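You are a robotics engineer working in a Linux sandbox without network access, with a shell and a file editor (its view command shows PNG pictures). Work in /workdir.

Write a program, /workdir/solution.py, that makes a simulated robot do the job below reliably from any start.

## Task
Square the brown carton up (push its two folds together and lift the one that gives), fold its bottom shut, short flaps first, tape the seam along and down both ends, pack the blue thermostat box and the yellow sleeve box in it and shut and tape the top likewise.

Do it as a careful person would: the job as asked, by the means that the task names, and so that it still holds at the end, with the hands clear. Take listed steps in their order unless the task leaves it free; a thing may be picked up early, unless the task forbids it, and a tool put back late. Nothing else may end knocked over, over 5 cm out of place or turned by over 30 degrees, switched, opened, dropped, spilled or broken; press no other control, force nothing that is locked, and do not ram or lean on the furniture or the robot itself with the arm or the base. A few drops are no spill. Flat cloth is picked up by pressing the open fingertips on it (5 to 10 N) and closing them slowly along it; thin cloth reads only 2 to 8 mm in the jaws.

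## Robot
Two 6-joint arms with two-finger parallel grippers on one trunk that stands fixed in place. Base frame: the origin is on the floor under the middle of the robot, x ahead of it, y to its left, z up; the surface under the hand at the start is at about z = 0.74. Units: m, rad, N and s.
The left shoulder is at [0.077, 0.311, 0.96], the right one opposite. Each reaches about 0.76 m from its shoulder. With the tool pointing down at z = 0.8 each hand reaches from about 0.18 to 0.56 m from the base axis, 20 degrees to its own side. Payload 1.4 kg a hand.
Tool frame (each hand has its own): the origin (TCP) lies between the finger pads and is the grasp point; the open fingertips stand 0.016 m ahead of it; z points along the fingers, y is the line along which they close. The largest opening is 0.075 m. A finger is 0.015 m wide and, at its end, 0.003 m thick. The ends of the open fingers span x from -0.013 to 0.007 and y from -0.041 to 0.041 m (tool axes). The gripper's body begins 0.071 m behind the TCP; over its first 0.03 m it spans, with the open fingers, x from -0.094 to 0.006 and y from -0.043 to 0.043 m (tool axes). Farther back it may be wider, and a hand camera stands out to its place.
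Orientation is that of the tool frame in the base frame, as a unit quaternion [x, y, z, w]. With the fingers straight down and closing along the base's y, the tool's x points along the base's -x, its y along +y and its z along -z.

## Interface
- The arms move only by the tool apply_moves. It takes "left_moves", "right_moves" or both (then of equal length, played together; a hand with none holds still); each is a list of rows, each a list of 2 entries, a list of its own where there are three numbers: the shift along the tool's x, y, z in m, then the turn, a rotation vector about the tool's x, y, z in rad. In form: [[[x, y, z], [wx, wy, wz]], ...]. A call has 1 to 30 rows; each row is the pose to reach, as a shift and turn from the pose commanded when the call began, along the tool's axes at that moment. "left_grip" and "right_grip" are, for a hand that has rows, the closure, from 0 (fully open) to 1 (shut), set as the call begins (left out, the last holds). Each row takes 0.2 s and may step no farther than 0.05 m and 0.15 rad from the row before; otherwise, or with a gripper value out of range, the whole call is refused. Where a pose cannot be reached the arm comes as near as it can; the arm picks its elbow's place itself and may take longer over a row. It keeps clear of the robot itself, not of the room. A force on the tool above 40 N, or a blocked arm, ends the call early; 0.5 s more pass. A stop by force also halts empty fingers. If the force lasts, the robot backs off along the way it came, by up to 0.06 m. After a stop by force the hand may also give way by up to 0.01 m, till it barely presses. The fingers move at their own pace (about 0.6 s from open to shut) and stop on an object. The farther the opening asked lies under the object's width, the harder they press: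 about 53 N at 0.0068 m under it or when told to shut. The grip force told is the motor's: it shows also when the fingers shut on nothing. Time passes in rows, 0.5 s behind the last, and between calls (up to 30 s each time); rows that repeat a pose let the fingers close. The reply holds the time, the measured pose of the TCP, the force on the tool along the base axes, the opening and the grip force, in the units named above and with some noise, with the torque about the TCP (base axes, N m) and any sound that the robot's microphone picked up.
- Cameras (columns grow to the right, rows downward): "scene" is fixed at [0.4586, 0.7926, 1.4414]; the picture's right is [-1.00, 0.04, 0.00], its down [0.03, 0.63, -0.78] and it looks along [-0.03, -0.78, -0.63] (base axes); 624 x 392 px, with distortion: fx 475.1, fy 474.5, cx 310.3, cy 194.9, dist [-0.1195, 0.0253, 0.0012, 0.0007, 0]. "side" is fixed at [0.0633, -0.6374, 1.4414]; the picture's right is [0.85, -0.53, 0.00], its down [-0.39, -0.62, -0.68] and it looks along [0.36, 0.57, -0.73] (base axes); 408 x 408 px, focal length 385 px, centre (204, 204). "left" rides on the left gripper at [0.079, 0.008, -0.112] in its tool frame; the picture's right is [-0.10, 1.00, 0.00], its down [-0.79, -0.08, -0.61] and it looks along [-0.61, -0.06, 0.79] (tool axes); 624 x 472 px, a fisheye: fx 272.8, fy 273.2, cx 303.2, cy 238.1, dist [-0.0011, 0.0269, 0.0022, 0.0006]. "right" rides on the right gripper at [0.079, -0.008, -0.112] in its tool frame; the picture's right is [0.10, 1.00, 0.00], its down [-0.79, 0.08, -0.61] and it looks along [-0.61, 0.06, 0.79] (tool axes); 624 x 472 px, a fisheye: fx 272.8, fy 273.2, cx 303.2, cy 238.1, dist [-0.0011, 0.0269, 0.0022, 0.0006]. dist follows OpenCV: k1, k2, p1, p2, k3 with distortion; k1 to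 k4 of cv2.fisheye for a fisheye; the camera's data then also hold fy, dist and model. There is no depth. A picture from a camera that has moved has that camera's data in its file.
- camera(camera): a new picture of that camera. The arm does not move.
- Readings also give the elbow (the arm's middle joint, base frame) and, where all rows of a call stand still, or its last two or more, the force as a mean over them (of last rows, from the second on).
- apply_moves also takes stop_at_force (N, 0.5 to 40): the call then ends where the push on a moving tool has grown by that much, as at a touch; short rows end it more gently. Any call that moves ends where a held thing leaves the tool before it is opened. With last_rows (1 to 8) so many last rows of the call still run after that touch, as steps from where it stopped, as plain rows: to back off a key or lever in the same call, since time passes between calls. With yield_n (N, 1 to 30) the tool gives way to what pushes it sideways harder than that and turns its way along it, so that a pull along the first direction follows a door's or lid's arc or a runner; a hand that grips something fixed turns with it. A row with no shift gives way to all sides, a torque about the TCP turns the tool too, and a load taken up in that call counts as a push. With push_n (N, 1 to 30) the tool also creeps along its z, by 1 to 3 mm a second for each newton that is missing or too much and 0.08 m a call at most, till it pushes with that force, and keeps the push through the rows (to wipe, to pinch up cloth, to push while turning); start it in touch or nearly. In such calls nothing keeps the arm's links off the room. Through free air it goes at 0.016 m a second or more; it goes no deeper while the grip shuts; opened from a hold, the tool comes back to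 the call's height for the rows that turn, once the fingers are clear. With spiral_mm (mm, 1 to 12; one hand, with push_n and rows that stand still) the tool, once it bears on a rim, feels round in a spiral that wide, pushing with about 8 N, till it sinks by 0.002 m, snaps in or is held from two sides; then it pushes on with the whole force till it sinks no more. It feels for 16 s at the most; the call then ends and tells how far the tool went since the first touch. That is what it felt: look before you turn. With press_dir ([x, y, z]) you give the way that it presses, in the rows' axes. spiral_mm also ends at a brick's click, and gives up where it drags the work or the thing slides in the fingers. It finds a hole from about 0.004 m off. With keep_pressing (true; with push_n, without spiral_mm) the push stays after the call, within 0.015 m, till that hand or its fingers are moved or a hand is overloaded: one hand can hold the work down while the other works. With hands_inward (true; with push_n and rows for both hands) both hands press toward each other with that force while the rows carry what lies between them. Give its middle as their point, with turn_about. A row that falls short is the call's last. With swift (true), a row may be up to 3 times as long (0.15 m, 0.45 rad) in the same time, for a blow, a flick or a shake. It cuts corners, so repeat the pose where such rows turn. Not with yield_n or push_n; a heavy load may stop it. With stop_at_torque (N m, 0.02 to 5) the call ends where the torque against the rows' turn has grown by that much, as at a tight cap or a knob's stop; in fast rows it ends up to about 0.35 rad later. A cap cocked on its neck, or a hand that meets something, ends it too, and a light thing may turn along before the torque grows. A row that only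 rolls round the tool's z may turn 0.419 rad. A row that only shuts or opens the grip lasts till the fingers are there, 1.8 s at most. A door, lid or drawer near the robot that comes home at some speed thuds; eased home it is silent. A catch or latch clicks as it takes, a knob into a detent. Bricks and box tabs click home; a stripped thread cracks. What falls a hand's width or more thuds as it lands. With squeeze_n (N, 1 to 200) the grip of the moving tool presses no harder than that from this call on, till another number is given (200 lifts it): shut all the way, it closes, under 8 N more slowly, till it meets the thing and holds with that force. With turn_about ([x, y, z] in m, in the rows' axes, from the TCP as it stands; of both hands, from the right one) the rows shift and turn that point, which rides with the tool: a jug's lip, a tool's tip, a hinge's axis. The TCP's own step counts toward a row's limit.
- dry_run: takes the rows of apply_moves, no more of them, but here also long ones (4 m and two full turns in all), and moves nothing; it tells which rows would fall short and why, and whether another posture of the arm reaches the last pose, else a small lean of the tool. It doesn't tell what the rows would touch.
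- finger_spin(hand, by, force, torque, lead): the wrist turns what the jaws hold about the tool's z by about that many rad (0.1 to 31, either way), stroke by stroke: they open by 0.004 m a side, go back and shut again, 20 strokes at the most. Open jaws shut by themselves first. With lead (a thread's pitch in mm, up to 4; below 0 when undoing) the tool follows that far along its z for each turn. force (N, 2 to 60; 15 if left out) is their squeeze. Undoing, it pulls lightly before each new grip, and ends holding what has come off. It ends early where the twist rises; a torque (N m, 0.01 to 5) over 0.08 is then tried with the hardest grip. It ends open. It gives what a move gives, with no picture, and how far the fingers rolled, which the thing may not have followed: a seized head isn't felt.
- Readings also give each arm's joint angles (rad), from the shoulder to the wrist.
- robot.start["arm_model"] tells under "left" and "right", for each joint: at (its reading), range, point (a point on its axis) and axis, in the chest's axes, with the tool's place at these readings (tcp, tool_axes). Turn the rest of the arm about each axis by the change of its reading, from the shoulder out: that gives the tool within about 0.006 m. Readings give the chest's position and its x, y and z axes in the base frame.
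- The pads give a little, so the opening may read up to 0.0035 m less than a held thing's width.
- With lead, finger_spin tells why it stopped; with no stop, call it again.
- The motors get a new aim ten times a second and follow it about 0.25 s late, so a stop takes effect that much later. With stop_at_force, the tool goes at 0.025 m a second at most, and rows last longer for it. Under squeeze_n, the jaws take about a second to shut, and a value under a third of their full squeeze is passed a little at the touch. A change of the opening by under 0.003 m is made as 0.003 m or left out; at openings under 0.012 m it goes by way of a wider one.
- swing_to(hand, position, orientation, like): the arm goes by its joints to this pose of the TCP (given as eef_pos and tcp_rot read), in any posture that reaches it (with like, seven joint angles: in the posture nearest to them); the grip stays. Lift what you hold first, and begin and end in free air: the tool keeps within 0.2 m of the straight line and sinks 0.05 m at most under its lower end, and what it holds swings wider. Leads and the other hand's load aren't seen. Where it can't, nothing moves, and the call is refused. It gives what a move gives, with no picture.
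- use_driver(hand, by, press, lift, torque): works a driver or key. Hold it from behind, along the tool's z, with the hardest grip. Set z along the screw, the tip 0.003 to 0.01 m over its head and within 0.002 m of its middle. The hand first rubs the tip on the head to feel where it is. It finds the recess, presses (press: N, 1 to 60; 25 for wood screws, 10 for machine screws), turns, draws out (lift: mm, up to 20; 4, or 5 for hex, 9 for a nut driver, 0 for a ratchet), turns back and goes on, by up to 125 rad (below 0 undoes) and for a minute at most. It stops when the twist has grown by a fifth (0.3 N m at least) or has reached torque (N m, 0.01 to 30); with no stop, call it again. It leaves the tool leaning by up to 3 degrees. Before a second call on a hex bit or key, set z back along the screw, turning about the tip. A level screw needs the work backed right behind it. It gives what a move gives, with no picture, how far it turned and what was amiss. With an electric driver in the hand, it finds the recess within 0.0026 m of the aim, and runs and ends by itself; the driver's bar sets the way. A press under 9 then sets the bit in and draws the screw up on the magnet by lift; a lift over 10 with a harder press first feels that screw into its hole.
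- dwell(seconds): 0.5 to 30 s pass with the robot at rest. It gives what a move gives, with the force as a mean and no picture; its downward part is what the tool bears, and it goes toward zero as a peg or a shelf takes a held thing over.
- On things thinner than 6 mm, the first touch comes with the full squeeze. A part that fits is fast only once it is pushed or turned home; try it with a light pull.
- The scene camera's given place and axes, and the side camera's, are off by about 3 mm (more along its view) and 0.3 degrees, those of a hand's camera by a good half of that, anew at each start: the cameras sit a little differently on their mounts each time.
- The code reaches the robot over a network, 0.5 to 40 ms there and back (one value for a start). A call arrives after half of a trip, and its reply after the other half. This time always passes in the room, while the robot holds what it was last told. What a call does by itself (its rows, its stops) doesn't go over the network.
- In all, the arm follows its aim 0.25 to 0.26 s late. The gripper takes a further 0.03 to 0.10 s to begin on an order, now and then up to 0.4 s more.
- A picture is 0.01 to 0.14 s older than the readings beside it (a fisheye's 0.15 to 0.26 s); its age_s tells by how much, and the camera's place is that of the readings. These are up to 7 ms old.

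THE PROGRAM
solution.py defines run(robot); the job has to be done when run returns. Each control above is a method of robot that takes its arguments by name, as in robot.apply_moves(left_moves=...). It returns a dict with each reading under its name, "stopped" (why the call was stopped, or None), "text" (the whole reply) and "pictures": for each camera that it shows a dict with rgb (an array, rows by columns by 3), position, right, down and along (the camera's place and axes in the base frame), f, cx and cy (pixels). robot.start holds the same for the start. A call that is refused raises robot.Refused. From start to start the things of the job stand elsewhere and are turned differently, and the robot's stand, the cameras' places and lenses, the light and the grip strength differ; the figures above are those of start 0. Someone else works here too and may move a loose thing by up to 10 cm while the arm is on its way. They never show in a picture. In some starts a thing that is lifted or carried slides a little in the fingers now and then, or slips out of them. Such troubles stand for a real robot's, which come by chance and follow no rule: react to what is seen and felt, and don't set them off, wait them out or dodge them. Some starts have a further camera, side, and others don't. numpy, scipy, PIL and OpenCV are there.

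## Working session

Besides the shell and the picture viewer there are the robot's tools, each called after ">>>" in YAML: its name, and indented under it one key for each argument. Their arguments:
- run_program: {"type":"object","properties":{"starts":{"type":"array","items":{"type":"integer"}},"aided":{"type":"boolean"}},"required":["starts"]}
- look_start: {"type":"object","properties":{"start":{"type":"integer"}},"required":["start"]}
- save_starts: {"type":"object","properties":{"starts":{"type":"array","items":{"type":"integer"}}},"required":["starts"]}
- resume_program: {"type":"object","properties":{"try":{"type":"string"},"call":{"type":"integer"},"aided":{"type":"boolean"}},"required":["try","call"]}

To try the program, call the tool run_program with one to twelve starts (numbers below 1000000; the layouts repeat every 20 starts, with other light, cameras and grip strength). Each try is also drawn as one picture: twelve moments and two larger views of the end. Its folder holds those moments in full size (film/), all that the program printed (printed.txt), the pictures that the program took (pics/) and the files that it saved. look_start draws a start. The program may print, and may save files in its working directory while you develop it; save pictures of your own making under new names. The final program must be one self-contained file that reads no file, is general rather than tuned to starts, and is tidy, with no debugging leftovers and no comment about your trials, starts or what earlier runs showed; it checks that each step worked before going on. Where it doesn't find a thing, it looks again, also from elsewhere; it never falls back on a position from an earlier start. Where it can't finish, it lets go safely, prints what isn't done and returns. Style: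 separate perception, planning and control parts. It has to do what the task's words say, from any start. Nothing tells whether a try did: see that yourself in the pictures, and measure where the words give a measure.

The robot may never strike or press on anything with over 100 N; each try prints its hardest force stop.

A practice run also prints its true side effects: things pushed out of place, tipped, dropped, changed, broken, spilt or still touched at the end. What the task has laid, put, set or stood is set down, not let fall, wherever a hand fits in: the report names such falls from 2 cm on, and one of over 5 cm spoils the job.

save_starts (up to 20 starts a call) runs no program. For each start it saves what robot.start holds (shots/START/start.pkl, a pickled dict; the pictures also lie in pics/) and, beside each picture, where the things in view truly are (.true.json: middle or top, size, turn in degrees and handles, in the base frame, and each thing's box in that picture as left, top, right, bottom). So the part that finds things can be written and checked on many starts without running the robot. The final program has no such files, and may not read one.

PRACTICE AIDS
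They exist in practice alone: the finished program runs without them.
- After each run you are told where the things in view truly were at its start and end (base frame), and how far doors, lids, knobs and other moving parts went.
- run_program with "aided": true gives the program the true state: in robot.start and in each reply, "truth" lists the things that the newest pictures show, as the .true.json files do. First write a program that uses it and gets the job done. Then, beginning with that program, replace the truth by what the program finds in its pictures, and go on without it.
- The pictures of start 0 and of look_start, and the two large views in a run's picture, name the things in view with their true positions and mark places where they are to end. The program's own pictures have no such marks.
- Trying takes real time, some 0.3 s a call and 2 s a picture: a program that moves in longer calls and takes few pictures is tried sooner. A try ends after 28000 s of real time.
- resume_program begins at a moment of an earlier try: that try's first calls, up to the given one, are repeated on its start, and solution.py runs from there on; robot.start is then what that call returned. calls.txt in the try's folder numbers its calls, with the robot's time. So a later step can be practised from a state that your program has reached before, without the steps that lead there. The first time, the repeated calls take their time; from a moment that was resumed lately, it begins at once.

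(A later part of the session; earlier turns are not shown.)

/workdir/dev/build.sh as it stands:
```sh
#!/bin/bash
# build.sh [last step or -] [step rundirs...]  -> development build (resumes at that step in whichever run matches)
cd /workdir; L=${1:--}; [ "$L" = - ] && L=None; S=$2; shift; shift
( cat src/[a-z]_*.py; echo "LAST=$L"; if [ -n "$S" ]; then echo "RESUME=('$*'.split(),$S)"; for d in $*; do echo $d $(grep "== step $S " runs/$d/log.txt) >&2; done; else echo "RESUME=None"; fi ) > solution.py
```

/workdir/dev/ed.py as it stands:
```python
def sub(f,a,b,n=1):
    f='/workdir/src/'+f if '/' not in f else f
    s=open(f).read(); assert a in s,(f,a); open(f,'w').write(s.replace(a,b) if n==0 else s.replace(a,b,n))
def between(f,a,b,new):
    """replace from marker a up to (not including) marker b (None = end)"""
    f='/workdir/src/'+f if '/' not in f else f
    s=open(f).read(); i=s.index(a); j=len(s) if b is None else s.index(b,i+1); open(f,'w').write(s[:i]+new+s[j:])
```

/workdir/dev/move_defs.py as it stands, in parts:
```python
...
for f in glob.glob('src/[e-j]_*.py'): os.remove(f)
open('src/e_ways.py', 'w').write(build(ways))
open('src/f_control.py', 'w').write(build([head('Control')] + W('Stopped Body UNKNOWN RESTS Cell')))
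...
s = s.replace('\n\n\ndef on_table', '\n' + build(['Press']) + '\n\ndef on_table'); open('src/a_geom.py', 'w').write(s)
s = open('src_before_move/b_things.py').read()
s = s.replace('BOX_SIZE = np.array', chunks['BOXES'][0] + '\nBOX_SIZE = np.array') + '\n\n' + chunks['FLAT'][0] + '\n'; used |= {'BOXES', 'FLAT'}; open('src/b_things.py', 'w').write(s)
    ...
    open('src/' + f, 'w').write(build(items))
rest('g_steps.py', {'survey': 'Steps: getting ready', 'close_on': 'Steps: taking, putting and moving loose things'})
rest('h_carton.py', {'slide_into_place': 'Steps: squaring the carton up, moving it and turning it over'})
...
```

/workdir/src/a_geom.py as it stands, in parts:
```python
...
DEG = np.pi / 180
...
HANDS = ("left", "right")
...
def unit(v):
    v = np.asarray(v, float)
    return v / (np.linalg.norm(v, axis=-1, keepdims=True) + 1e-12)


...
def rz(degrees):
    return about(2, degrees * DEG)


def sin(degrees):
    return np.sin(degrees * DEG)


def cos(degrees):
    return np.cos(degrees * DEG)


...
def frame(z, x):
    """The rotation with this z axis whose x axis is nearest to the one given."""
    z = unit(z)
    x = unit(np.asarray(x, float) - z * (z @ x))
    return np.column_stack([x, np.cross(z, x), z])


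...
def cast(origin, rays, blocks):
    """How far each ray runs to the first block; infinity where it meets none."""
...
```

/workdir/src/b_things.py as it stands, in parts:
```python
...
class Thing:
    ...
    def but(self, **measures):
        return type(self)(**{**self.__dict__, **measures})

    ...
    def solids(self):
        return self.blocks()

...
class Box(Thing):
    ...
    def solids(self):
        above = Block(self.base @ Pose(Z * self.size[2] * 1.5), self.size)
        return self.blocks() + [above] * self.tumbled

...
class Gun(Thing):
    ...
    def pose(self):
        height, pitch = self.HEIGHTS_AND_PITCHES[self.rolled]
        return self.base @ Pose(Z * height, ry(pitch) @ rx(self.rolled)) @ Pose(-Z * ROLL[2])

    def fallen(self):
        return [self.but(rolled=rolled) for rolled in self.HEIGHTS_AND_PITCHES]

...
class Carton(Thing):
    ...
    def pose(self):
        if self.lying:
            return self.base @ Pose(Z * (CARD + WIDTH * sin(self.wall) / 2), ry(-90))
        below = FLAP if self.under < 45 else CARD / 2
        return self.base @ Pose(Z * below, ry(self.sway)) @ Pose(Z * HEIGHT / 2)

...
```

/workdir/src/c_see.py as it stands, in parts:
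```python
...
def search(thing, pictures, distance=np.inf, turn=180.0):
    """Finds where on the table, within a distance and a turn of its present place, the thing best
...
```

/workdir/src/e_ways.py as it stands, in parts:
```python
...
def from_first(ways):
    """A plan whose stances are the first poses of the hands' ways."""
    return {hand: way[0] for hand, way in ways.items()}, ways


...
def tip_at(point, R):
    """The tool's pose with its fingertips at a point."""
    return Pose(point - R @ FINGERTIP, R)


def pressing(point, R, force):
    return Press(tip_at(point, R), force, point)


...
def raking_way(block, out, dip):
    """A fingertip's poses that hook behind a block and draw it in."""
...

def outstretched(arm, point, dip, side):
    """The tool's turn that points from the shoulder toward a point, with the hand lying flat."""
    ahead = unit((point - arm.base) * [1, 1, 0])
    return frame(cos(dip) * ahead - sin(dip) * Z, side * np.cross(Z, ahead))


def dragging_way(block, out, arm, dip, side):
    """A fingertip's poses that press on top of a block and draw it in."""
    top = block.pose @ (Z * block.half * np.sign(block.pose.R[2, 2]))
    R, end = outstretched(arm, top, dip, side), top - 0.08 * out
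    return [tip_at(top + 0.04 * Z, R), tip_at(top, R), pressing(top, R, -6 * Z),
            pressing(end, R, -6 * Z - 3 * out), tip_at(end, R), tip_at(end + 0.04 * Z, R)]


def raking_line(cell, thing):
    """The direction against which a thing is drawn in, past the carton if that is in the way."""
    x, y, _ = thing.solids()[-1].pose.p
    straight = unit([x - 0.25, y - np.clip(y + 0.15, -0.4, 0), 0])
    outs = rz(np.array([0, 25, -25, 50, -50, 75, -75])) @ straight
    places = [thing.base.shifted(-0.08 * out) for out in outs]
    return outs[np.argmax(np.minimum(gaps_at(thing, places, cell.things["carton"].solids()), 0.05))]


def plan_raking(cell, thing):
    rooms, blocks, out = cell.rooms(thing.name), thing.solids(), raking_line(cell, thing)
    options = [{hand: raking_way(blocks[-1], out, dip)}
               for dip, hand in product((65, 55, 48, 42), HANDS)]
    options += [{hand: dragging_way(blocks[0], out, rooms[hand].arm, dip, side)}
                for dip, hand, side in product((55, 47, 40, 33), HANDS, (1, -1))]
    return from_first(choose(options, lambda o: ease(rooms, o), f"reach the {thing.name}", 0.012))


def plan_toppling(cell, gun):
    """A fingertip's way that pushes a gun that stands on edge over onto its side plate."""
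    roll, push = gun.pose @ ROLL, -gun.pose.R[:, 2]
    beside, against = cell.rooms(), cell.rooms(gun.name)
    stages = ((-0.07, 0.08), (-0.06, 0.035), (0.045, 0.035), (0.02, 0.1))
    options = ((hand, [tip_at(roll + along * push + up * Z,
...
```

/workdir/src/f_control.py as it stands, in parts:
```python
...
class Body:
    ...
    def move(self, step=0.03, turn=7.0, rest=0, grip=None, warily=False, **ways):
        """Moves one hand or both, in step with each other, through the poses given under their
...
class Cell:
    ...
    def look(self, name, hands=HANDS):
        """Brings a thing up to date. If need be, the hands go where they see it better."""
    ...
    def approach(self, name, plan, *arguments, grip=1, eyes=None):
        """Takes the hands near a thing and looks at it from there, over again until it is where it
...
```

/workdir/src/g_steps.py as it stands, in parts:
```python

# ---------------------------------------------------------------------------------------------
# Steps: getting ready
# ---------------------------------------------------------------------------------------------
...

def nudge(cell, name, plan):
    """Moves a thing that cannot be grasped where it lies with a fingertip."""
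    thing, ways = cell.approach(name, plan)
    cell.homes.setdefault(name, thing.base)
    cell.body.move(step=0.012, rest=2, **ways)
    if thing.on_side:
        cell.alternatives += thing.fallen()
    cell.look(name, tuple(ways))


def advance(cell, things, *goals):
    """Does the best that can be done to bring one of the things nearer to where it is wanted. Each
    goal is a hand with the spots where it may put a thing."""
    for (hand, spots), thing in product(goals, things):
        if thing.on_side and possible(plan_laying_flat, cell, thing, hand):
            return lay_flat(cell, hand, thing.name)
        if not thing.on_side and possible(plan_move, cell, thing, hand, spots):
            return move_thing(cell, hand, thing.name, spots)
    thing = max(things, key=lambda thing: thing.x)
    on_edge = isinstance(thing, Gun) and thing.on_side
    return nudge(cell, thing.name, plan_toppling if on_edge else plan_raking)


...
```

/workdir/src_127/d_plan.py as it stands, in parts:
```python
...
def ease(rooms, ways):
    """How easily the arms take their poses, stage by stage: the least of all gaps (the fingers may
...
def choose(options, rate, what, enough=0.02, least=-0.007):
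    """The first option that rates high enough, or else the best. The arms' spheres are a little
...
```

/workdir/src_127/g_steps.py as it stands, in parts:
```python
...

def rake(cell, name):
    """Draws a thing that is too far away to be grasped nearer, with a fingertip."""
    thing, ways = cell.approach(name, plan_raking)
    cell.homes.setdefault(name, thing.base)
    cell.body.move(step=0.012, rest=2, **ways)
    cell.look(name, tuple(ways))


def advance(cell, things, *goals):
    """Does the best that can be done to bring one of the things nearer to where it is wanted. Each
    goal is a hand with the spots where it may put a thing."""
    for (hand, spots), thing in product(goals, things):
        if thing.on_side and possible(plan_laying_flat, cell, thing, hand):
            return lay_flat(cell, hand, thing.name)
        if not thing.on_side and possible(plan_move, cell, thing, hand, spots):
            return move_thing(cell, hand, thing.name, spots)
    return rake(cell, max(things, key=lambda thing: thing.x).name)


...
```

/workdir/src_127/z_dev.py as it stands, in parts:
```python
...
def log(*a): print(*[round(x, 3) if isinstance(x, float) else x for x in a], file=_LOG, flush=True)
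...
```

```bash
cd /workdir && python3 - <<'EOF'
exec(open('dev/ed.py').read())
between('e_ways.py','def outstretched(','def raking_line(','''def dragging_way(top, out, arm, skew, dip, side):
    """A fingertip's poses that press on top of a thing and draw it in. The hand lies flat and
    points away from its shoulder."""
    ahead, end = rz(skew) @ unit((top - arm.base) * [1, 1, 0]), top - 0.08 * out
    R = frame(cos(dip) * ahead - sin(dip) * Z, side * np.cross(Z, ahead))
    return [tip_at(top + 0.04 * Z, R), tip_at(top, R), pressing(top, R, -6 * Z),
            pressing(end, R, -6 * Z - 3 * out), tip_at(end, R), tip_at(end + 0.04 * Z, R)]


''')
between('e_ways.py','def plan_raking(','# ---------------------------------------------------------------------------------------------\n# Planning: squaring','''def plan_raking(cell, thing):
    rooms, blocks = cell.rooms(thing.name), thing.but(tumbled=False).solids()
    above, out = blocks[0].pose.p + Z, raking_line(cell, thing)
    top = above - Z * cast(above, -Z, blocks)
    for room in rooms.values():
        room.blocks += [block for block in blocks if block.pose.p[2] > top[2]]
    options = [{hand: raking_way(blocks[-1], out, dip)}
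               for dip, hand in product((65, 55, 48, 42), HANDS)]
    options += [{hand: dragging_way(top, out, rooms[hand].arm, skew, dip, side)} for
                skew, dip, hand, side in product((0, 20, -20), (55, 47, 40, 33), HANDS, (1, -1))]
    return from_first(choose(options, lambda o: ease(rooms, o), f"reach the {thing.name}", 0.012))


''')
sub('b_things.py','return [self.but(rolled=rolled) for rolled in','return [self.but(rolled=rolled, tumbled=True) for rolled in')
between('g_steps.py','def nudge(','def advance(','''def rake(cell, name):
    """Draws a thing in with a fingertip, where it cannot be grasped."""
    thing, ways = cell.approach(name, plan_raking)
    cell.homes.setdefault(name, thing.base)
    cell.body.move(step=0.012, rest=2, **ways)
    cell.look(name, tuple(ways))


''')
sub('g_steps.py','''    thing = max(things, key=lambda thing: thing.x)
    on_edge = isinstance(thing, Gun) and thing.on_side
    return nudge(cell, thing.name, plan_toppling if on_edge else plan_raking)
''','''    return rake(cell, max(things, key=lambda thing: thing.x).name)
''')
EOF
cat dev/ed.py; sed -n 105,160p src/e_ways.py; grep -n "nudge\|rake(" src/*.py; cat src/y_run.py; sed -n 1,128p src/f_control.py
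```

```text
def sub(f,a,b,n=1):
    f='/workdir/src/'+f if '/' not in f else f
    s=open(f).read(); assert a in s,(f,a); open(f,'w').write(s.replace(a,b) if n==0 else s.replace(a,b,n))
def between(f,a,b,new):
    """replace from marker a up to (not including) marker b (None = end)"""
    f='/workdir/src/'+f if '/' not in f else f
    s=open(f).read(); i=s.index(a); j=len(s) if b is None else s.index(b,i+1); open(f,'w').write(s[:i]+new+s[j:])
        return poses + [poses[-1].backed(0.05)]

    options = ((grasp, way(grasp, y)) for grasp in thing.grasps() for y in thing.tipping_edges())
    return choose(options, lambda o: ease(rooms, {hand: o[1]}), f"tip the {thing.name}", 0.012, 0)


def raking_way(block, out, dip):
    """A fingertip's poses that hook behind a block and draw it in."""
    R = frame(cos(dip) * out - sin(dip) * Z, -out)
    edge = np.min(block.half / (np.abs(out @ block.pose.R) + 1e-9))
    stages = ((0, 0.07), (0.03, 0.06), (0.03, 0.02), (-0.06, 0.02), (-0.055, 0.07))
    return [tip_at([*block.pose.p[:2], TABLE + z] + out * (edge + beyond), R)
            for beyond, z in stages]


def dragging_way(top, out, arm, skew, dip, side):
    """A fingertip's poses that press on top of a thing and draw it in. The hand lies flat and
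    points away from its shoulder."""
    ahead, end = rz(skew) @ unit((top - arm.base) * [1, 1, 0]), top - 0.08 * out
    R = frame(cos(dip) * ahead - sin(dip) * Z, side * np.cross(Z, ahead))
    return [tip_at(top + 0.04 * Z, R), tip_at(top, R), pressing(top, R, -6 * Z),
            pressing(end, R, -6 * Z - 3 * out), tip_at(end, R), tip_at(end + 0.04 * Z, R)]


def raking_line(cell, thing):
    """The direction against which a thing is drawn in, past the carton if that is in the way."""
    x, y, _ = thing.solids()[-1].pose.p
    straight = unit([x - 0.25, y - np.clip(y + 0.15, -0.4, 0), 0])
    outs = rz(np.array([0, 25, -25, 50, -50, 75, -75])) @ straight
    places = [thing.base.shifted(-0.08 * out) for out in outs]
    return outs[np.argmax(np.minimum(gaps_at(thing, places, cell.things["carton"].solids()), 0.05))]


def plan_raking(cell, thing):
    rooms, blocks = cell.rooms(thing.name), thing.but(tumbled=False).solids()
    above, out = blocks[0].pose.p + Z, raking_line(cell, thing)
    top = above - Z * cast(above, -Z, blocks)
    for room in rooms.values():
        room.blocks += [block for block in blocks if block.pose.p[2] > top[2]]
    options = [{hand: raking_way(blocks[-1], out, dip)}
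               for dip, hand in product((65, 55, 48, 42), HANDS)]
    options += [{hand: dragging_way(top, out, rooms[hand].arm, skew, dip, side)} for
                skew, dip, hand, side in product((0, 20, -20), (55, 47, 40, 33), HANDS, (1, -1))]
    return from_first(choose(options, lambda o: ease(rooms, o), f"reach the {thing.name}", 0.012))


# ---------------------------------------------------------------------------------------------
# Planning: squaring the carton up, moving it and turning it over
# ---------------------------------------------------------------------------------------------

def drawn_back(cell, carton, gap=0.015):
    """The carton, as much nearer to the robot as it needs to be to keep off the leaflet."""
    if "leaflet" not in cell.things:
        return carton
    corners = cell.things["leaflet"].board.inv() @ carton.hull().corners()
    return carton.but(x=carton.x - max(0, (corners[:, 0].max() + gap) / cos(28)))
src/a_geom.py:190:def nudged(pose, change):
src/a_geom.py:248:        return nudged(self.tool(q) @ mount, self.mount_error)
src/c_see.py:301:        return [nudged(camera, shift)
src/g_steps.py:177:def rake(cell, name):
src/g_steps.py:193:    return rake(cell, max(things, key=lambda thing: thing.x).name)


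# ---------------------------------------------------------------------------------------------
# The job: its order, and what is done when a step fails
# ---------------------------------------------------------------------------------------------

def back_off(cell, hand):
    """Draws a hand back, as far as may be along its fingers, until it is clear of everything."""
    body = cell.body
    if hand in cell.engaged and body.opening[hand] > 0.0012:
        with suppress(Trouble):
            release_card(cell, hand)
    cell.engaged.discard(hand)
    room, bare_room = cell.room(hand), cell.room(hand)
    bare_room.blocks = []
    for _ in range(8):
        if room.gap(body.q[hand]) > 0.012:
            return
        pose = body.pose(hand)
        ways = [pose.backed(0.035).raised(0.005), pose.backed(0.02).raised(0.02), pose.raised(0.03)]
        if cell.held[hand] and cell.held[hand].name == "tape gun":
            ways.reverse()
        body.move(step=0.012, **{hand: [choose(
            ways, lambda way: ease({hand: bare_room}, {hand: [way]}), "draw back", 0.008, -1)]})


def free_hands(cell):
    """Breaks off what the hands are doing. They let the carton go and set down what they hold."""
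    cell.body.adrift.update(HANDS)
    for hand in HANDS:
        if cell.held[hand] and not holds(cell, hand):
            cell.lost[cell.held[hand].name] = hand
            let_go(cell, hand, 0.5 if cell.body.opening[hand] < 0.03 else 0.0)
    for hand in HANDS:
        with suppress(Stopped):
            cell.body.relax(hand)
    for hand in HANDS[::-1]:
        with suppress(Trouble):
            back_off(cell, hand)
    for hand in filter(cell.held.get, HANDS):
        put(cell, hand, spare_place(cell, hand))


def find_lost(cell, name, hand):
    thing, found = cell.things[name], None
    cell.unknown = [UNKNOWN]
    if name in BOXES and cell.things["carton"].upright:
        go_over_carton(cell, 0.12)
        found = find_inside(cell, thing)
    cell.things[name] = found or cell.seek(thing.fallen(), (hand,), 0.2, 180)
    cell.unknown = []


def recover(cell):
    """Frees the hands and finds out how things stand. If they were at work on the carton, they keep
    off all of the space that it may fill until it has been seen again."""
    cartons = [thing for thing in cell.alternatives if thing.name == "carton"]
    touched = bool(cell.engaged or cartons)
    if touched:
        cell.expect(cell.things["carton"].sprung(), *cell.alternatives)
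        cell.unknown = [carton.hull() for carton in cartons + [cell.things["carton"]]]
    free_hands(cell)
    if touched:
        cell.rest(*HANDS)
        cell.look("carton")
        cell.unknown = []
    for name in list(cell.lost):
        find_lost(cell, name, cell.lost[name])
        del cell.lost[name]


def clear_hands(cell):
    cell.rest(*HANDS)


JOB = {"finding the things": [survey, calibrate, find_things],
       "squaring the carton up": [clear_the_table, slide_into_place, square_up, stand_bottom_up],
       "folding the bottom shut": [crease_short_flaps, fold_flaps],
       "taping the bottom": [tape_seam],
       "packing the boxes": [turn_over, pack],
       "folding the top shut": [crease_short_flaps, fold_flaps],
       "taping the top": [tape_seam],
       "putting the tape gun back": [put_gun_back],
       "taking the hands clear": [clear_hands]}
ATTEMPTS = 8


def do_step(cell, step):
    for attempt in range(ATTEMPTS):
        try:
            if attempt:
                recover(cell)
            return step(cell)
        except Trouble as trouble:
            log('!! retry', trouble) #dev
            if attempt == ATTEMPTS - 1:
                raise
            print(f"Trying again: {trouble}.")


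def lay_down_here(cell):
    """Sets what could not be taken to its place down right under the hand."""
    for hand in filter(cell.held.get, HANDS):
        base = cell.body.pose(hand) @ cell.held[hand].base
        set_down(cell, hand, on_table(*base.p[:2], base.yaw))


def give_up(cell):
    """Leaves the table as safe and tidy as it still can be."""
    for step in (free_hands, lay_down_here, recover, put_gun_back, free_hands, clear_hands):
        with suppress(Exception):
            step(cell)


def run(robot):
    cell, to_do = Cell(robot), list(JOB)
    try:
        while to_do:
            for step in JOB[to_do[0]]:
                do_step(cell, step)
            del to_do[0]
    except Exception as error:
        print(f"Stopped: {error}. Not done: {', '.join(to_do)}.")
        give_up(cell)


# ---------------------------------------------------------------------------------------------
# Control
# ---------------------------------------------------------------------------------------------

class Stopped(Trouble):
    """A move ended early."""


class Body:
    """Both arms. Poses that go in and out are true ones; 'aims' are what the robot is told, which
    allow for the arms' errors and for how far their soft joints yield to loads."""

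    def __init__(self, robot):
        self.robot, self.arms = robot, dict(IDEAL)
        self._read(robot.start)
        self.aims = dict(self.readings)
        self.closure = {hand: 1 - self.opening[hand] / OPEN for hand in HANDS}
        self.carried, self.loads = ({hand: [] for hand in HANDS} for _ in range(2))
        self.adrift, self.heard = set(), ""

    def _read(self, reply):
        self.readings = {hand: Pose(reply[hand + "_eef_pos"],
                                    Rotation.from_quat(reply[hand + "_tcp_rot"]).as_matrix())
                         for hand in HANDS}
        self.q = {hand: np.delete(reply[hand + "_joint angles"], 2) for hand in HANDS}
        self.opening = {hand: reply[hand + "_gripper_width"] for hand in HANDS}

    def pose(self, hand):
        return self.arms[hand].tool(self.q[hand])

    def lag(self, hand):
        """Distance and angle by which a hand is held back from its aim."""
        return self.aims[hand].apart(self.readings[hand])

    def spheres(self, hand):
        return self.arms[hand].spheres(self.q[hand], hand_spheres(self.opening[hand]))

    def aim(self, hand, pose):
        arm = self.arms[hand]
        q = arm.reach(pose)
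        weights = [(weight * Z, pose @ point) for weight, point in self.carried[hand]]
        q = (q + arm.torques(q, pose.loads) * (1 / MOTOR_STIFFNESS + arm.give)
             + arm.torques(q, weights) * (1 / CARRYING_STIFFNESS + arm.give))
        return IDEAL[hand].tool(np.clip(q, JOINT_LOW + 0.005, JOINT_HIGH - 0.005))

    def move(self, step=0.03, turn=7.0, rest=0, grip=None, warily=False, **ways):
        """Moves one hand or both, in step with each other, through the poses given under their
        names; each row is at most 'step' and 'turn' long. 'rest' rows let the arms settle."""
        self.loads.update({hand: way[-1].loads for hand, way in ways.items()})
        ways = {hand: [self.aim(hand, pose) for pose in way] for hand, way in ways.items()}
        options = {"stop_at_force": 25} if warily else {}
        for _ in range(4):
            ways = self._play(self._rows(ways, step, turn, rest), grip, **options)
            if not any(ways.values()):
                return
        raise Stopped("a move stops again and again")

    def _rows(self, ways, step, turn, rest):
        rows, last = {hand: [] for hand in ways}, {hand: self.aims[hand] for hand in ways}
        for k in range(max(map(len, ways.values()))):
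            goals = {hand: way[min(k, len(way) - 1)] for hand, way in ways.items()}
            lengths = np.array([last[hand].apart(goals[hand]) for hand in ways]) / [step, turn]
            shares = np.linspace(0, 1, int(lengths.max()) + 2)[1:]
            for hand in ways:
                rows[hand] += [last[hand].toward(goals[hand], share) for share in shares]
            last = goals
        return {hand: rows[hand] + [last[hand]] * rest for hand in ways}

    def grip(self, hands, closure, squeeze=200, rows=4):
        """Sets the closure, from 0 (open) to 1 (shut), with the hands held still."""
        self._play({hand: [self.aims[hand]] * rows for hand in hands}, closure, squeeze_n=squeeze)

    def relax(self, hand):
        """Stops a hand from straining against what it holds."""
        self.move(rest=1, **{hand: [self.pose(hand)]})

    def _play(self, rows, closure, **options):
        """Returns the rows that are left after a stop that does no harm."""
        for first in range(0, len(next(iter(rows.values()))), 30):
            order = dict(options)
            for hand, poses in rows.items():
                steps = [self.aims[hand].inv() @ pose for pose in poses[first:first + 30]]
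                order[hand + "_moves"] = [[s.p.tolist(), to_rotvec(s.R).tolist()] for s in steps]
                if closure is not None:
                    order[hand + "_grip"] = self.closure[hand] = float(closure)
            try:
                reply = self.robot.apply_moves(**order)
            except self.robot.Refused as refusal:
                raise Trouble(f"a move was refused: {refusal}") from refusal
            self._read(reply)
            self.heard += "".join(line for line in reply["text"].splitlines() if "heard" in line)
            self.aims.update({hand: poses[:first + 30][-1] for hand, poses in rows.items()})
            log_move(self, rows, reply) #dev
            if reply["stopped"] or "out of reach" in reply["text"]:
                self.aims.update({hand: self.readings[hand] for hand in rows})
                self.adrift.update(rows)
                return self._after_stop(reply, {hand: rows[hand][first:] for hand in rows})
        return {}

    def _after_stop(self, reply, rows):
        """It does no harm if a row falls just short, or if something that merely touched open
        jaws leaves them."""
        brushed = re.search(r"row (\d+) \((\w+) hand\): the held", reply["stopped"] or "")
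        short = re.search(r"row (\d+).*short by ([\d.]+) m and ([\d.]+) rad", reply["text"])
        if brushed and self.closure[brushed[2]] < 1:
            return {hand: poses[int(brushed[1]) - 1:] for hand, poses in rows.items()}
        if short and not reply["stopped"] and float(short[2]) < 0.012 and float(short[3]) < 0.15:
            done = int(short[1])
            if all(poses[done - 1].near(poses[-1], 0.001, 0.1) for poses in rows.values()):
                return {}
            return {hand: poses[done:] for hand, poses in rows.items()}
        raise Stopped(f"a move stopped: {reply['stopped'] or 'out of reach'}")

    def follow(self, hand, knots, grip=None, rest=3):
        """Runs through a joint-space route in free air."""
        count = int(np.abs(np.diff(knots, axis=0)).max(axis=1).sum() / 0.1) + 2
        way = [self.arms[hand].tool(q) for q in sample_routes(knots[None], count)[0][1:]]
        self.move(step=0.045, turn=8.3, rest=rest, grip=grip, **{hand: way})
        if hand in self.adrift and not self.carried[hand]:
            self.aims[hand] = self.readings[hand]
            self.adrift.discard(hand)


UNKNOWN = Block(Pose([0.55, -0.2, TABLE]), [0.8, 1.4, 0.12])
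RESTS = {hand: Pose([0.27, 0.47 * SIDE[hand], 1.0], rz(35 * SIDE[hand]) @ DOWN) for hand in HANDS}
HALVES = {"left": on_table(0.46, 0.05, 0), "right": on_table(0.44, -0.6, 0)}
```

```bash
cd /workdir && cat /tmp/st.py; sed -n 1,89p src/z_dev.py | cut -c1-260; sed -n 170,262p src/a_geom.py
```

```text
import glob,re,sys,numpy as np
np.set_printoptions(precision=1,suppress=True,linewidth=160)
lo=int(sys.argv[1]); rows=[]
num=lambda s:[float(x) for x in re.findall(r'-?\d+\.\d*',s)]
for f in sorted(glob.glob('/workdir/runs/*/log.txt')):
    r=f.split('/')[3]
    try: k=int(r.split('_')[0])
    except: continue
    if k<lo: continue
    L=open(f).read().split('\n')
    for i,l in enumerate(L):
        m=re.search(r'tape g q=\S+ .*x=(\S+) y=\S+ z=(\S+) yaw=\S+ pitch=(\S+) .*err \[(.*?)\].*tilt (\d+) handle \[(.*?)\]',l)
        if not m or int(m[5])<60: continue
        R=[num(x) for x in L[i:i+34] if 'roller [' in x]
        if len(R)!=7: continue
        u=np.array([.8,.6,0]); c=np.dot(num(m[4]),u); h=np.dot(num(m[6]),u)
        rows.append((r,[float(m[1])*1e3,float(m[2])*1e3,float(m[3]),c,h,c+(c-h)*1.52]+[x[0] for x in R]+[R[0][4],R[3][4],R[5][4]]+[R[0][6],R[5][6]]))
V=np.array([r[1] for r in rows]); print('x z pitch | errC errH errRoller | roller x at 7 stages | tilt 0 3 5 | carton x 0 5',len(V))
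print('mean',V.mean(0)); print('sd  ',V.std(0)); print('corr with mid x',np.round([np.corrcoef(V[:,k],V[:,9])[0,1] for k in range(V.shape[1])],2).tolist())
for r,v in sorted(rows,key=lambda r:-abs(r[1][9]))[:int(sys.argv[2])]: print(r[:3],r[-4:],np.array(v))


# ---- development harness
import pickle as _pk, time as _time, traceback as _tb, os as _os
np.set_printoptions(precision=3, suppress=True, linewidth=170, legacy='1.25')
_LOG = open('log.txt', 'w'); _JL = open('joints.txt', 'w'); _D = dict(k=0, truth={}, fresh=set(), t0=_time.time(), nfit=0, clock=0)
def log(*a): print(*[round(x, 3) if isinstance(x, float) else x for x in a], file=_LOG, flush=True)
class _Robot:
    def __init__(s, r): s._r = r; s.Refused = r.Refused; s.start = r.start; _note(r.start)
    def __getattr__(s, name):
        def call(**a):
            _D['k'] += 1; r = getattr(s._r, name)(**a)
            if name != 'camera': _D['fresh'] = set(); _D['clock'] = r.get('clock', 0)
            else: r['pictures'][a['camera']]['call'] = _D['k']
            _note(r); return r
        return call
def _note(r):
    for t in r.get('truth') or []:
        n = t['name'].replace('brown carton ', ''); _D['truth'][n] = t; _D['fresh'].add(n)
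def log_move(body, rows, r):
    o = f" [{_D['k']}] t={r.get('clock', 0):.0f}"
    for h in rows:
        a, m = body.aims[h], body.readings[h]
        if h + '_moment' in r and 'mock' not in _os.getcwd(): print(_D['k'], int(h == 'right'), int(bool(body.carried[h])), *IDEAL[h].joints(a), *body.q[h], *r[h + '_wrist_force'], *r[h + '_moment'], file=_JL, flush=True)
        o += f" {h[0]} {body.pose(h).p} e{np.round((m.p - a.p) * 1e3)} {a.apart(m)[1]:.1f}d F{np.round(r[h + '_wrist_force'])} w{body.opening[h]:.3f}"
    log(o)
    extra = [l for l in r['text'].split('\n') if l and not l.startswith(('clock', 'left_', 'right_', 'chest', 'left joints', 'right joints', 'stops so far'))]
    if extra: log('   TEXT', str(extra)[:200])
def _true(thing):
    T, F = _D['truth'], _D['fresh']
    if thing.name != 'carton':
        n = 'red tape gun' if thing.name == 'tape gun' else thing.name
        if n not in F: return ''
        t = T[n]; c = thing.base @ (Z * t['size'][2] / 2); o = f"err {np.round((c - t['centre']) * 1e3)} yaw {wrap(thing.base.yaw - t['yaw'], 180):.1f} tilt {t['tilt']}"
        if 'handles' in t: o += f" handle {np.round((thing.base @ [-.0933, -.017, .029] - t['handles'][0]) * 1e3)}"
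        return o
    W = {k: w.p for k, (_, w) in thing.walls().items()}; o = ''
    for n in ('brown carton', 'back wall', 'left wall', 'right wall'):
        if n in F:
            c = np.array(T[n]['centre']); k = min(W, key=lambda k: np.linalg.norm(W[k] - c)); o += f" {k[0]}{np.round((W[k] - c) * 1e3).astype(int)}"
    return o + ' | ' + ' '.join('%s=%.0f' % (''.join(w[0] for w in k.split()), T[k]['now']) for k in sorted(F) if 'now' in T[k] and (abs(T[k]['now']) > 4 and k not in ('back wall', 'right wall')))
def tell(tag='', cam='scene'):
    if 'mock' in _os.getcwd(): return
    _D['robot'].camera(camera=cam); T, F = _D['truth'], _D['fresh']; c = T.get('brown carton', {}) if 'brown carton' in F else {}
    log(f"T [{_D['k']}] {tag}", c.get('centre'), c.get('yaw'), c.get('tilt'), ' '.join('%s=%.0f' % (''.join(w[0] for w in k.split()), T[k]['now']) for k in sorted(F) if 'now' in T[k] and (abs(T[k]['now']) > 2.5 and k not in ('back wall',))))
def tell_gun(carton, stage):
    if 'mock' in _os.getcwd(): return
    tell(stage); T = _D['truth']; t = T['red tape gun']
    if 'red tape gun' not in _D['fresh']: return
    c = np.array(t['centre']); d = c - t['handles'][0]; Q = Q0 = carton.rim.R @ rx(-stage[2]) @ NOSE_DOWN
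    for _ in range(3): Q = from_rotvec(np.cross(unit(Q @ [.0933, .017, 0]), unit(d))) @ Q
    w = [np.array(T[k]['centre']) for k in ('left wall', 'right wall')]; m = carton.rim.inv() @ np.mean(w, axis=0)
    log('   roller', np.round((carton.rim.inv() @ (c + Q @ [.1415, -.05, 0])) * 1e3), 'tilt', np.round(carton.rim.R.T @ to_rotvec(Q @ Q0.T) / DEG, 1), 'carton', np.round((m + Z * HEIGHT / 2) * 1e3))
def log_fit(fit):
    t = fit.thing; _D['nfit'] += 1
    log(f"# [{_D['k']}] fit{_D['nfit']} {t.name[:6]} q={fit.quality:.2f}", ' '.join(f"{p.name[:2]}{m}/{s}" for p, m, s in zip(fit.pictures, fit.match, fit.seen)),
        ' '.join(f"{k}={getattr(t, k):.3f}" if k in 'xyz' else f"{k}={getattr(t, k):.0f}" for k in fit.names), f"sd{max(fit.errors.get('x', 0), fit.errors.get('y', 0)) * 1e3:.1f}", _true(t))
    pics = [dict(name=p.name, data={k: v for k, v in p.data.items() if k != 'rgb'}, camera=p.camera, doubt=p.doubt, spheres=p.spheres, screens=p.screens, usable=np.packbits(p.usable > .5)) for p in fit.pictures]
    _dump(dict(thing=t, guess=fit.guess, doubts=dict(zip(fit.names, fit.scale)), pics=pics, cameras=fit.cameras, truth={k: _D['truth'][k] for k in _D['fresh']}), 'fit%d.pkl' % _D['nfit'])
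class _P(_pk.Pickler):
    def persistent_id(s, o):
        if isinstance(o, _Robot): return 'robot'
        if isinstance(o, type) and globals().get(o.__name__) is o and o.__module__ == Pose.__module__: return o.__name__
        if o is IDEAL['left']: return 'left'
        if o is IDEAL['right']: return 'right'
class _U(_pk.Unpickler):
    def persistent_load(s, n): return _D.get('robot') if n == 'robot' else IDEAL[n] if n in IDEAL else globals()[n]
def _dump(o, f):
    with open(f, 'wb') as h: _P(h).dump(o)
STEPS = sum(JOB.values(), [])
def run(robot):
    robot = _D['robot'] = _Robot(robot); first = 0
    if RESUME:
        r = robot._r.dwell(seconds=0.5); q = np.delete(r['left_joint angles'] + r['right_joint angles'], [2, 9]); first = RESUME[1]
        cell, _D['k'], _D['truth'] = min((_U(open('/workdir/runs/%s/step%d.pkl' % (d, first), 'rb')).load() for d in RESUME[0]),
                                         key=lambda c: np.abs(np.r_[c[0].body.q['left'], c[0].body.q['right']] - q).sum()); _D['k'] += 1
        cell.__dict__ = {**Cell(_pk.load(open('/workdir/shots/0/start.pkl', 'rb')) and type('R', (), dict(start=_pk.load(open('/workdir/shots/0/start.pkl', 'rb'))))).__dict__, **cell.__dict__}
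        cell.body.robot = cell.eyes.robot = robot
    else: cell = Cell(robot)
    for i, step in enumerate(STEPS + [None]):
        if i < first: continue
        _dump((cell, _D['k'], _D['truth']), 'step%d.pkl' % i)
        log(f"== step {i} {getattr(step, '__name__', 'end')} at call {_D['k']} t={_D['clock']:.0f} real={_time.time() - _D['t0']:.0f}")
        if step is None or i == LAST: break
        try: do_step(cell, step) if 'do_step' in globals() else step(cell)
        except Exception as e:
            log('!!', repr(e), '' if isinstance(e, Trouble) else _tb.format_exc()); print('failed in', step.__name__, repr(e)[:100]); 'mock' in _os.getcwd() or give_up(cell); break
    if 'mock' not in _os.getcwd():
        for c in ('scene', 'left', 'right'): robot.camera(camera=c)
    np.array(row_of_spheres((0, 0.018, 0), (0.06, 0.018, 0.06), 2, 0.04)
             + row_of_spheres((0, -0.018, 0), (0.06, -0.018, 0.06), 2, 0.04)
             + row_of_spheres((0.1, 0, 0.06), FOREARM, 5, 0.034)),
    np.array(row_of_spheres((0, 0, 0), WRIST, 3, 0.037) + [(0.05, 0, -0.074, 0.03)]))
BODY_SPHERES = np.array(
    [(x, y, -0.088, 0.021) for x in (-0.074, -0.044, -0.014) for y in (-0.024, 0.024)]
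    + row_of_spheres((-0.044, 0, -0.12), (-0.044, 0, -0.175), 3, 0.033)
    + row_of_spheres((0.005, 0, -0.143), (0.055, 0, -0.132), 3, 0.009)
    + [(0.086, 0, -0.128, 0.021)])
FINGER_SPHERES = np.array([
    (0, 0.002, 0.009, 0.007), (-0.008, 0.006, -0.008, 0.011), (-0.008, 0.011, -0.03, 0.014),
    (-0.032, 0.011, -0.032, 0.013), (-0.011, 0.015, -0.055, 0.017),
    (-0.044, 0.015, -0.053, 0.017), (-0.078, 0.015, -0.056, 0.017)])


def hand_spheres(opening):
    finger = FINGER_SPHERES + [0, opening / 2, 0, 0]
    return np.vstack([finger, finger * [1, -1, 1, 1], BODY_SPHERES])


def nudged(pose, change):
    """A pose shifted (m) and turned (degrees) along its own axes."""
    return pose @ Pose(change[:3], from_rotvec(change[3:] * DEG))


def joint_margin(q):
    return np.minimum(q - JOINT_LOW, JOINT_HIGH - q).min(axis=-1)


class Arm:
    """An arm's kinematics in terms of its readings. Without errors (see ARM_DOUBTS) it is the
    ideal arm that the robot itself reckons with; with them, the arm as it truly stands."""

    def __init__(self, hand, errors=None):
        self.hand, self.sign = hand, -SIDE[hand]
        self.base = np.array([0.06, 0.3 * SIDE[hand], 0.96])
        self.offsets, self.give, self.mount_error = np.zeros(6), np.zeros(6), np.zeros(6)
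        if errors is not None:
            # The readings' place is true at the arm's home, whatever the joints' errors are.
            home = Pose([0.35, 0.3 * SIDE[hand], 0.95], DOWN)
            q = self.joints(home)
            self.offsets, self.give, self.mount_error = errors[:6] * DEG, LINK_GIVE, errors[9:]
            self.base = self.base + home.p - self.tool(q).p + errors[6:9]

    def links(self, q):
        """Origins and rotations of upper arm, forearm, wrist and tool, for arrays of angles."""
        q, s = np.asarray(q, float) + self.offsets, self.sign
        waist = about(2, s * q[..., 0])
        upper = waist @ about(1, q[..., 1])
        fore = upper @ about(1, q[..., 2] - np.pi / 2)
        wrist = fore @ about(1, q[..., 3] - np.pi / 2)
        tool = wrist @ about(0, -s * (q[..., 4] - np.pi / 2)) @ about(2, -s * q[..., 5]) @ DOWN
        shoulder = self.base + 0.02 * waist[..., 0]
        elbow = shoulder + upper @ UPPER_ARM
        bend = elbow + fore @ FOREARM
        return (shoulder, upper), (elbow, fore), (bend, wrist), (
            bend + wrist @ WRIST + tool @ HAND, tool)

    def torques(self, q, loads):
        """Joint torques with which the hand exerts these (force, point) loads."""
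        (shoulder, upper), (elbow, _), (bend, wrist), (_, tool) = self.links(q)
        s, centre = self.sign, bend + wrist @ WRIST
        points = np.array([self.base, shoulder, elbow, bend, centre, centre])
        axes = np.array([s * Z, *[upper[:, 1]] * 3, -s * wrist[:, 0], s * tool[:, 2]])
        return sum((np.cross(at - points, force) * axes).sum(axis=1) for force, at in loads)

    def sag(self, q):
        """How far the links give under the arm's own weight."""
        if not self.give.any():
            return 0
        tcp, tool = self.links(q)[3]
        torques = self.torques(q, [(-7 * Z, tcp + tool @ [-0.04, 0, -0.095])])
        return self.give * torques * [0, 3.9, 1.7, 1.5, 1, 0]

    def tool(self, q):
        return Pose(*self.links(q + self.sag(q))[3])

    def camera(self, q, mount):
        return nudged(self.tool(q) @ mount, self.mount_error)

    def joints(self, pose):
        """Elbow-up readings for a tool pose; beyond reach the elbow is overstretched."""
        centre = pose.p - pose.R @ HAND - self.base
        waist = np.arctan2(centre[1], centre[0])
        M = about(2, -waist) @ pose.R @ DOWN
        pitch = np.arctan2(M[0, 2], M[2, 2])
        sway, roll = -np.arcsin(np.clip(M[1, 2], -1, 1)), np.arctan2(M[1, 0], M[1, 1])
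        out = np.hypot(centre[0], centre[1]) - 0.02 - WRIST[2] * np.sin(pitch)
        up = centre[2] - WRIST[2] * np.cos(pitch)
        a, b = UPPER_ARM[2], np.linalg.norm(FOREARM)
        stretch = (out * out + up * up - a * a - b * b) / (2 * a * b)
        bend = np.arccos(np.clip(stretch, -1, 1)) - max(stretch - 1, 0)
        shoulder = np.arctan2(out, up) - np.arctan2(b * np.sin(bend), a + b * np.cos(bend))
```

```bash
cd /workdir && python3 /tmp/st.py 95 14
```

```text
x z pitch | errC errH errRoller | roller x at 7 stages | tilt 0 3 5 | carton x 0 5 71
mean [ 57.1  40.1 -15.2   0.8   1.6  -0.5  -0.1   1.4   0.3   2.2  -3.5  -1.    2.2  -1.   -1.2  -0.2  -0.5  -0.1]
sd   [1.8 2.8 0.9 1.9 3.1 3.2 3.2 3.  3.2 4.2 3.9 4.2 3.7 1.1 1.3 0.6 2.1 2.4]
corr with mid x [0.24, 0.16, -0.06, -0.05, 0.25, -0.44, 0.42, 0.48, 0.33, 1.0, 0.42, 0.59, 0.68, -0.38, -0.79, -0.41, 0.1, 0.24]
130 6027 [ 60.   47.  -18.    1.2   9.2 -11.    7.    9.    8.   15.    7.   12.   12.   -4.1  -6.   -2.3   1.    4. ]
118 4014 [ 58.   41.  -15.   -1.8  -0.2  -4.2   1.    3.    2.   13.   -8.   -3.    3.   -1.3  -3.4   0.6   0.   -0. ]
102 3027 [ 56.   46.  -19.    1.2   5.6  -5.5   4.    5.    5.   12.    1.    5.    8.   -3.   -3.9  -1.2  -2.   -2. ]
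102 3028 [ 59.   43.  -16.   -0.6   1.8  -4.2   6.    7.    2.   11.    2.    4.    7.   -2.5  -3.4  -0.8   0.    4. ]
102 3034 [ 55.   38.  -15.   -0.2  -0.8   0.7   2.    2.    1.   11.   -6.    1.    7.   -0.5  -2.6  -0.3   1.    1. ]
129 6002 [ 59.   41.  -14.   -3.   -2.   -4.5   3.    8.    5.    8.    2.    5.    9.   -1.3  -1.6  -0.5   2.    3. ]
129 6002 [ 58.   45.  -15.   -3.2   0.6  -9.   10.   12.   10.    8.    7.   12.   13.   -2.6  -2.2  -1.4   5.    5. ]
102 3028 [ 56.   37.  -15.   -1.2  -1.2  -1.2   1.    1.    1.    7.   -1.    2.    5.   -0.1  -1.3   0.    2.    1. ]
102 3029 [ 55.   43.  -16.    0.8   3.8  -3.8   7.    5.    4.    7.    0.    6.    6.   -2.5  -2.9  -1.2   2.    2. ]
130 6005 [ 57.   42.  -15.    1.6   1.8   1.3  -3.    0.   -1.    7.   -2.    4.    7.   -0.4  -2.   -0.1  -2.   -2. ]
102 3031 [ 58.   39.  -14.   -3.4  -4.   -2.5  -0.    1.    2.    6.   -3.    1.    2.   -0.   -0.3   0.3  -3.   -1. ]
118 4012 [ 59.   40.  -14.    0.4   3.6  -4.5   1.    4.    1.    6.    1.    1.    6.   -1.6  -2.4  -0.4   1.    2. ]
118 4014 [ 58.   40.  -15.   -1.    0.   -2.5   3.    3.    2.    6.   -4.   -2.    4.   -1.4  -2.   -0.1  -0.    0. ]
118 4018 [ 57.   42.  -15.   -1.4  -1.2  -1.7  -1.    1.    0.   -6.   -5.   -6.   -3.   -0.2   1.1   0.5  -2.   -3. ]
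```

```bash
cd /workdir && dev/build.sh - && cat > /tmp/fr.py <<'EOF'
import glob,re
np.set_printoptions(precision=1,suppress=True,linewidth=170)
num=lambda s:[float(x) for x in re.findall(r'-?\d+\.\d*',s)]
rows=[]
for f in sorted(glob.glob('/workdir/runs/*/log.txt')):
    r=f.split('/')[3]
    try: k=int(r.split('_')[0])
    except: continue
    if k<95: continue
    L=open(f).read().split('\n')
    try: J=np.loadtxt(f.replace('log.txt','joints.txt'))
    except: continue
    if J.ndim<2: continue
    J=J[J[:,1]==1]
    for i,l in enumerate(L):
        m=re.search(r'tape g q=\S+ .*x=(\S+) y=\S+ z=(\S+) yaw=\S+ pitch=(\S+) .*err \[(.*?)\].*tilt (\d+) handle \[(.*?)\]',l)
        if not m or int(m[5])<60: continue
        R=[(num(x),int(re.search(r'T \[(\d+)\]',L[i+n-1])[1])) for n,x in enumerate(L[i:i+34]) if 'roller [' in x]
        if len(R)!=7: continue
        idx=[np.searchsorted(J[:,0],c)-1 for _,c in R]
        A,Q=J[idx,3:9],J[idx,9:15]
        # friction estimate from earlier free moves
        E=J[1:idx[0]]; d=E[:,3:9]-J[:idx[0]-1,3:9]; e=E[:,9:15]-E[:,3:9]
        fr=[np.median((-e*np.sign(d))[(np.abs(d[:,j])>0.1)&(E[:,2]==0),j]) for j in range(6)]
        rows.append((r,np.array([x[0][0] for x in R]),A/DEG,(Q-A)/DEG,np.array(fr)/DEG))
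import pickle; pickle.dump(rows,open('/tmp/fr.pkl','wb'))
print(len(rows))
print('aim mean\n',np.mean([r[2] for r in rows],0))
print('err mean\n',np.mean([r[3] for r in rows],0)); print('err sd\n',np.std([r[3] for r in rows],0))
F=np.array([r[4] for r in rows]); print('fric',np.round(F.mean(0),2).tolist(),np.round(F.std(0),2).tolist())
X_=np.array([r[1] for r in rows])
for s in range(7):
    print(s,'corr x with fric',[round(np.corrcoef(X_[:,s],F[:,j])[0,1],2) for j in range(6)],'with err',[round(np.corrcoef(X_[:,s],[r[3][s,j] for r in rows])[0,1],2) for j in range(6)])
for r in sorted(rows,key=lambda r:-abs(r[1][3]))[:6]: print(r[0][-4:],r[1],r[3][:,3],np.round(r[4],2).tolist())
EOF
dev/sp < /tmp/fr.py
```

```text
71
aim mean
 [[  1.7 -10.1 129.2 -17.2  60.2 -18.7]
 [  7.  -13.  132.3 -13.8  59.4 -10. ]
 [  7.  -15.2 123.3  -2.7  59.3 -10. ]
 [ 14.9 -19.  124.    1.8  68.3   0.9]
 [ 83.4   6.3 117.  -14.5 148.4 -31.1]
 [ 85.1  16.1 120.5 -21.9 157.  -38.6]
 [ 76.4  -0.6 127.  -15.1 143.5 -22.9]]
err mean
 [[-0.   0.2  0.2  4.7  0.   0.7]
 [-0.3  0.   0.2  0.6  4.9 -5.8]
 [-0.3  0.2  0.4  0.6  5.  -5.9]
 [-0.  -0.1 -0.1 -0.5  0.1  0.5]
 [-0.  -0.1  0.2  1.5  0.2 -1. ]
 [ 0.5 -0.1 -0.1 -3.6 -5.5  8.1]
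 [ 0.5  0.3  0.  -2.3 -4.9  6.7]]
err sd
 [[0.2 0.3 0.4 0.5 0.4 0.2]
 [0.3 0.3 0.4 0.7 0.5 0.4]
 [0.2 0.3 0.4 0.6 0.5 0.4]
 [0.3 0.4 0.4 0.8 0.4 0.2]
 [0.4 0.4 0.5 0.7 0.5 0.7]
 [0.3 0.4 0.4 0.9 0.5 0.6]
 [0.3 0.4 0.5 0.9 0.6 0.5]]
fric [0.04, 0.13, 0.09, 0.24, 0.33, 0.31] [0.04, 0.05, 0.06, 0.08, 0.05, 0.07]
0 corr x with fric [-0.13, -0.08, -0.13, -0.08, -0.07, -0.15] with err [0.33, 0.11, -0.08, -0.11, 0.29, 0.08]
1 corr x with fric [-0.09, 0.05, -0.08, 0.05, 0.02, -0.13] with err [0.23, 0.36, -0.34, 0.08, 0.31, 0.21]
2 corr x with fric [-0.12, -0.03, 0.03, 0.07, 0.01, -0.15] with err [0.22, 0.11, -0.23, -0.02, 0.09, 0.31]
3 corr x with fric [-0.03, -0.08, 0.18, 0.07, 0.05, 0.23] with err [0.1, 0.36, -0.02, -0.66, 0.27, 0.32]
4 corr x with fric [-0.26, 0.01, -0.16, -0.06, -0.07, -0.16] with err [-0.41, 0.32, -0.53, 0.38, -0.57, 0.5]
5 corr x with fric [-0.25, -0.0, -0.01, -0.08, 0.02, -0.06] with err [-0.56, 0.28, -0.48, -0.11, -0.58, 0.3]
6 corr x with fric [-0.14, -0.01, -0.04, -0.01, 0.1, 0.03] with err [-0.59, 0.44, -0.5, -0.23, -0.35, 0.03]
6027 [ 7.  9.  8. 15.  7. 12. 12.] [ 4.9  0.2  0.4 -1.3  2.  -3.9 -2.3] [0.05, 0.22, 0.12, 0.3, 0.39, 0.43]
4014 [ 1.  3.  2. 13. -8. -3.  3.] [ 3.1 -1.  -0.6 -3.3 -0.5 -5.4 -4.9] [0.12, 0.05, 0.18, 0.51, 0.34, 0.53]
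3027 [ 4.  5.  5. 12.  1.  5.  8.] [ 4.2  0.8  0.6 -1.6  1.5 -4.  -3.1] [0.05, 0.12, 0.18, 0.24, 0.28, 0.3]
3028 [ 6.  7.  2. 11.  2.  4.  7.] [ 4.5  0.1  0.2 -1.3  1.3 -2.5 -2. ] [0.04, 0.15, 0.14, 0.13, 0.36, 0.25]
3034 [ 2.  2.  1. 11. -6.  1.  7.] [ 5.1  1.4  1.4 -1.9  0.8 -3.9 -4. ] [0.06, 0.14, -0.02, 0.11, 0.3, 0.28]
6002 [3. 8. 5. 8. 2. 5. 9.] [ 4.8  0.7  0.6 -0.3  2.3 -2.2 -1.7] [0.06, 0.14, 0.05, 0.15, 0.37, 0.29]/tmp/s2.py:12: UserWarning: loadtxt: input contained no data: "/workdir/runs/115_start4004/joints.txt"
  try: J=np.loadtxt(f.replace('log.txt','joints.txt'))
```

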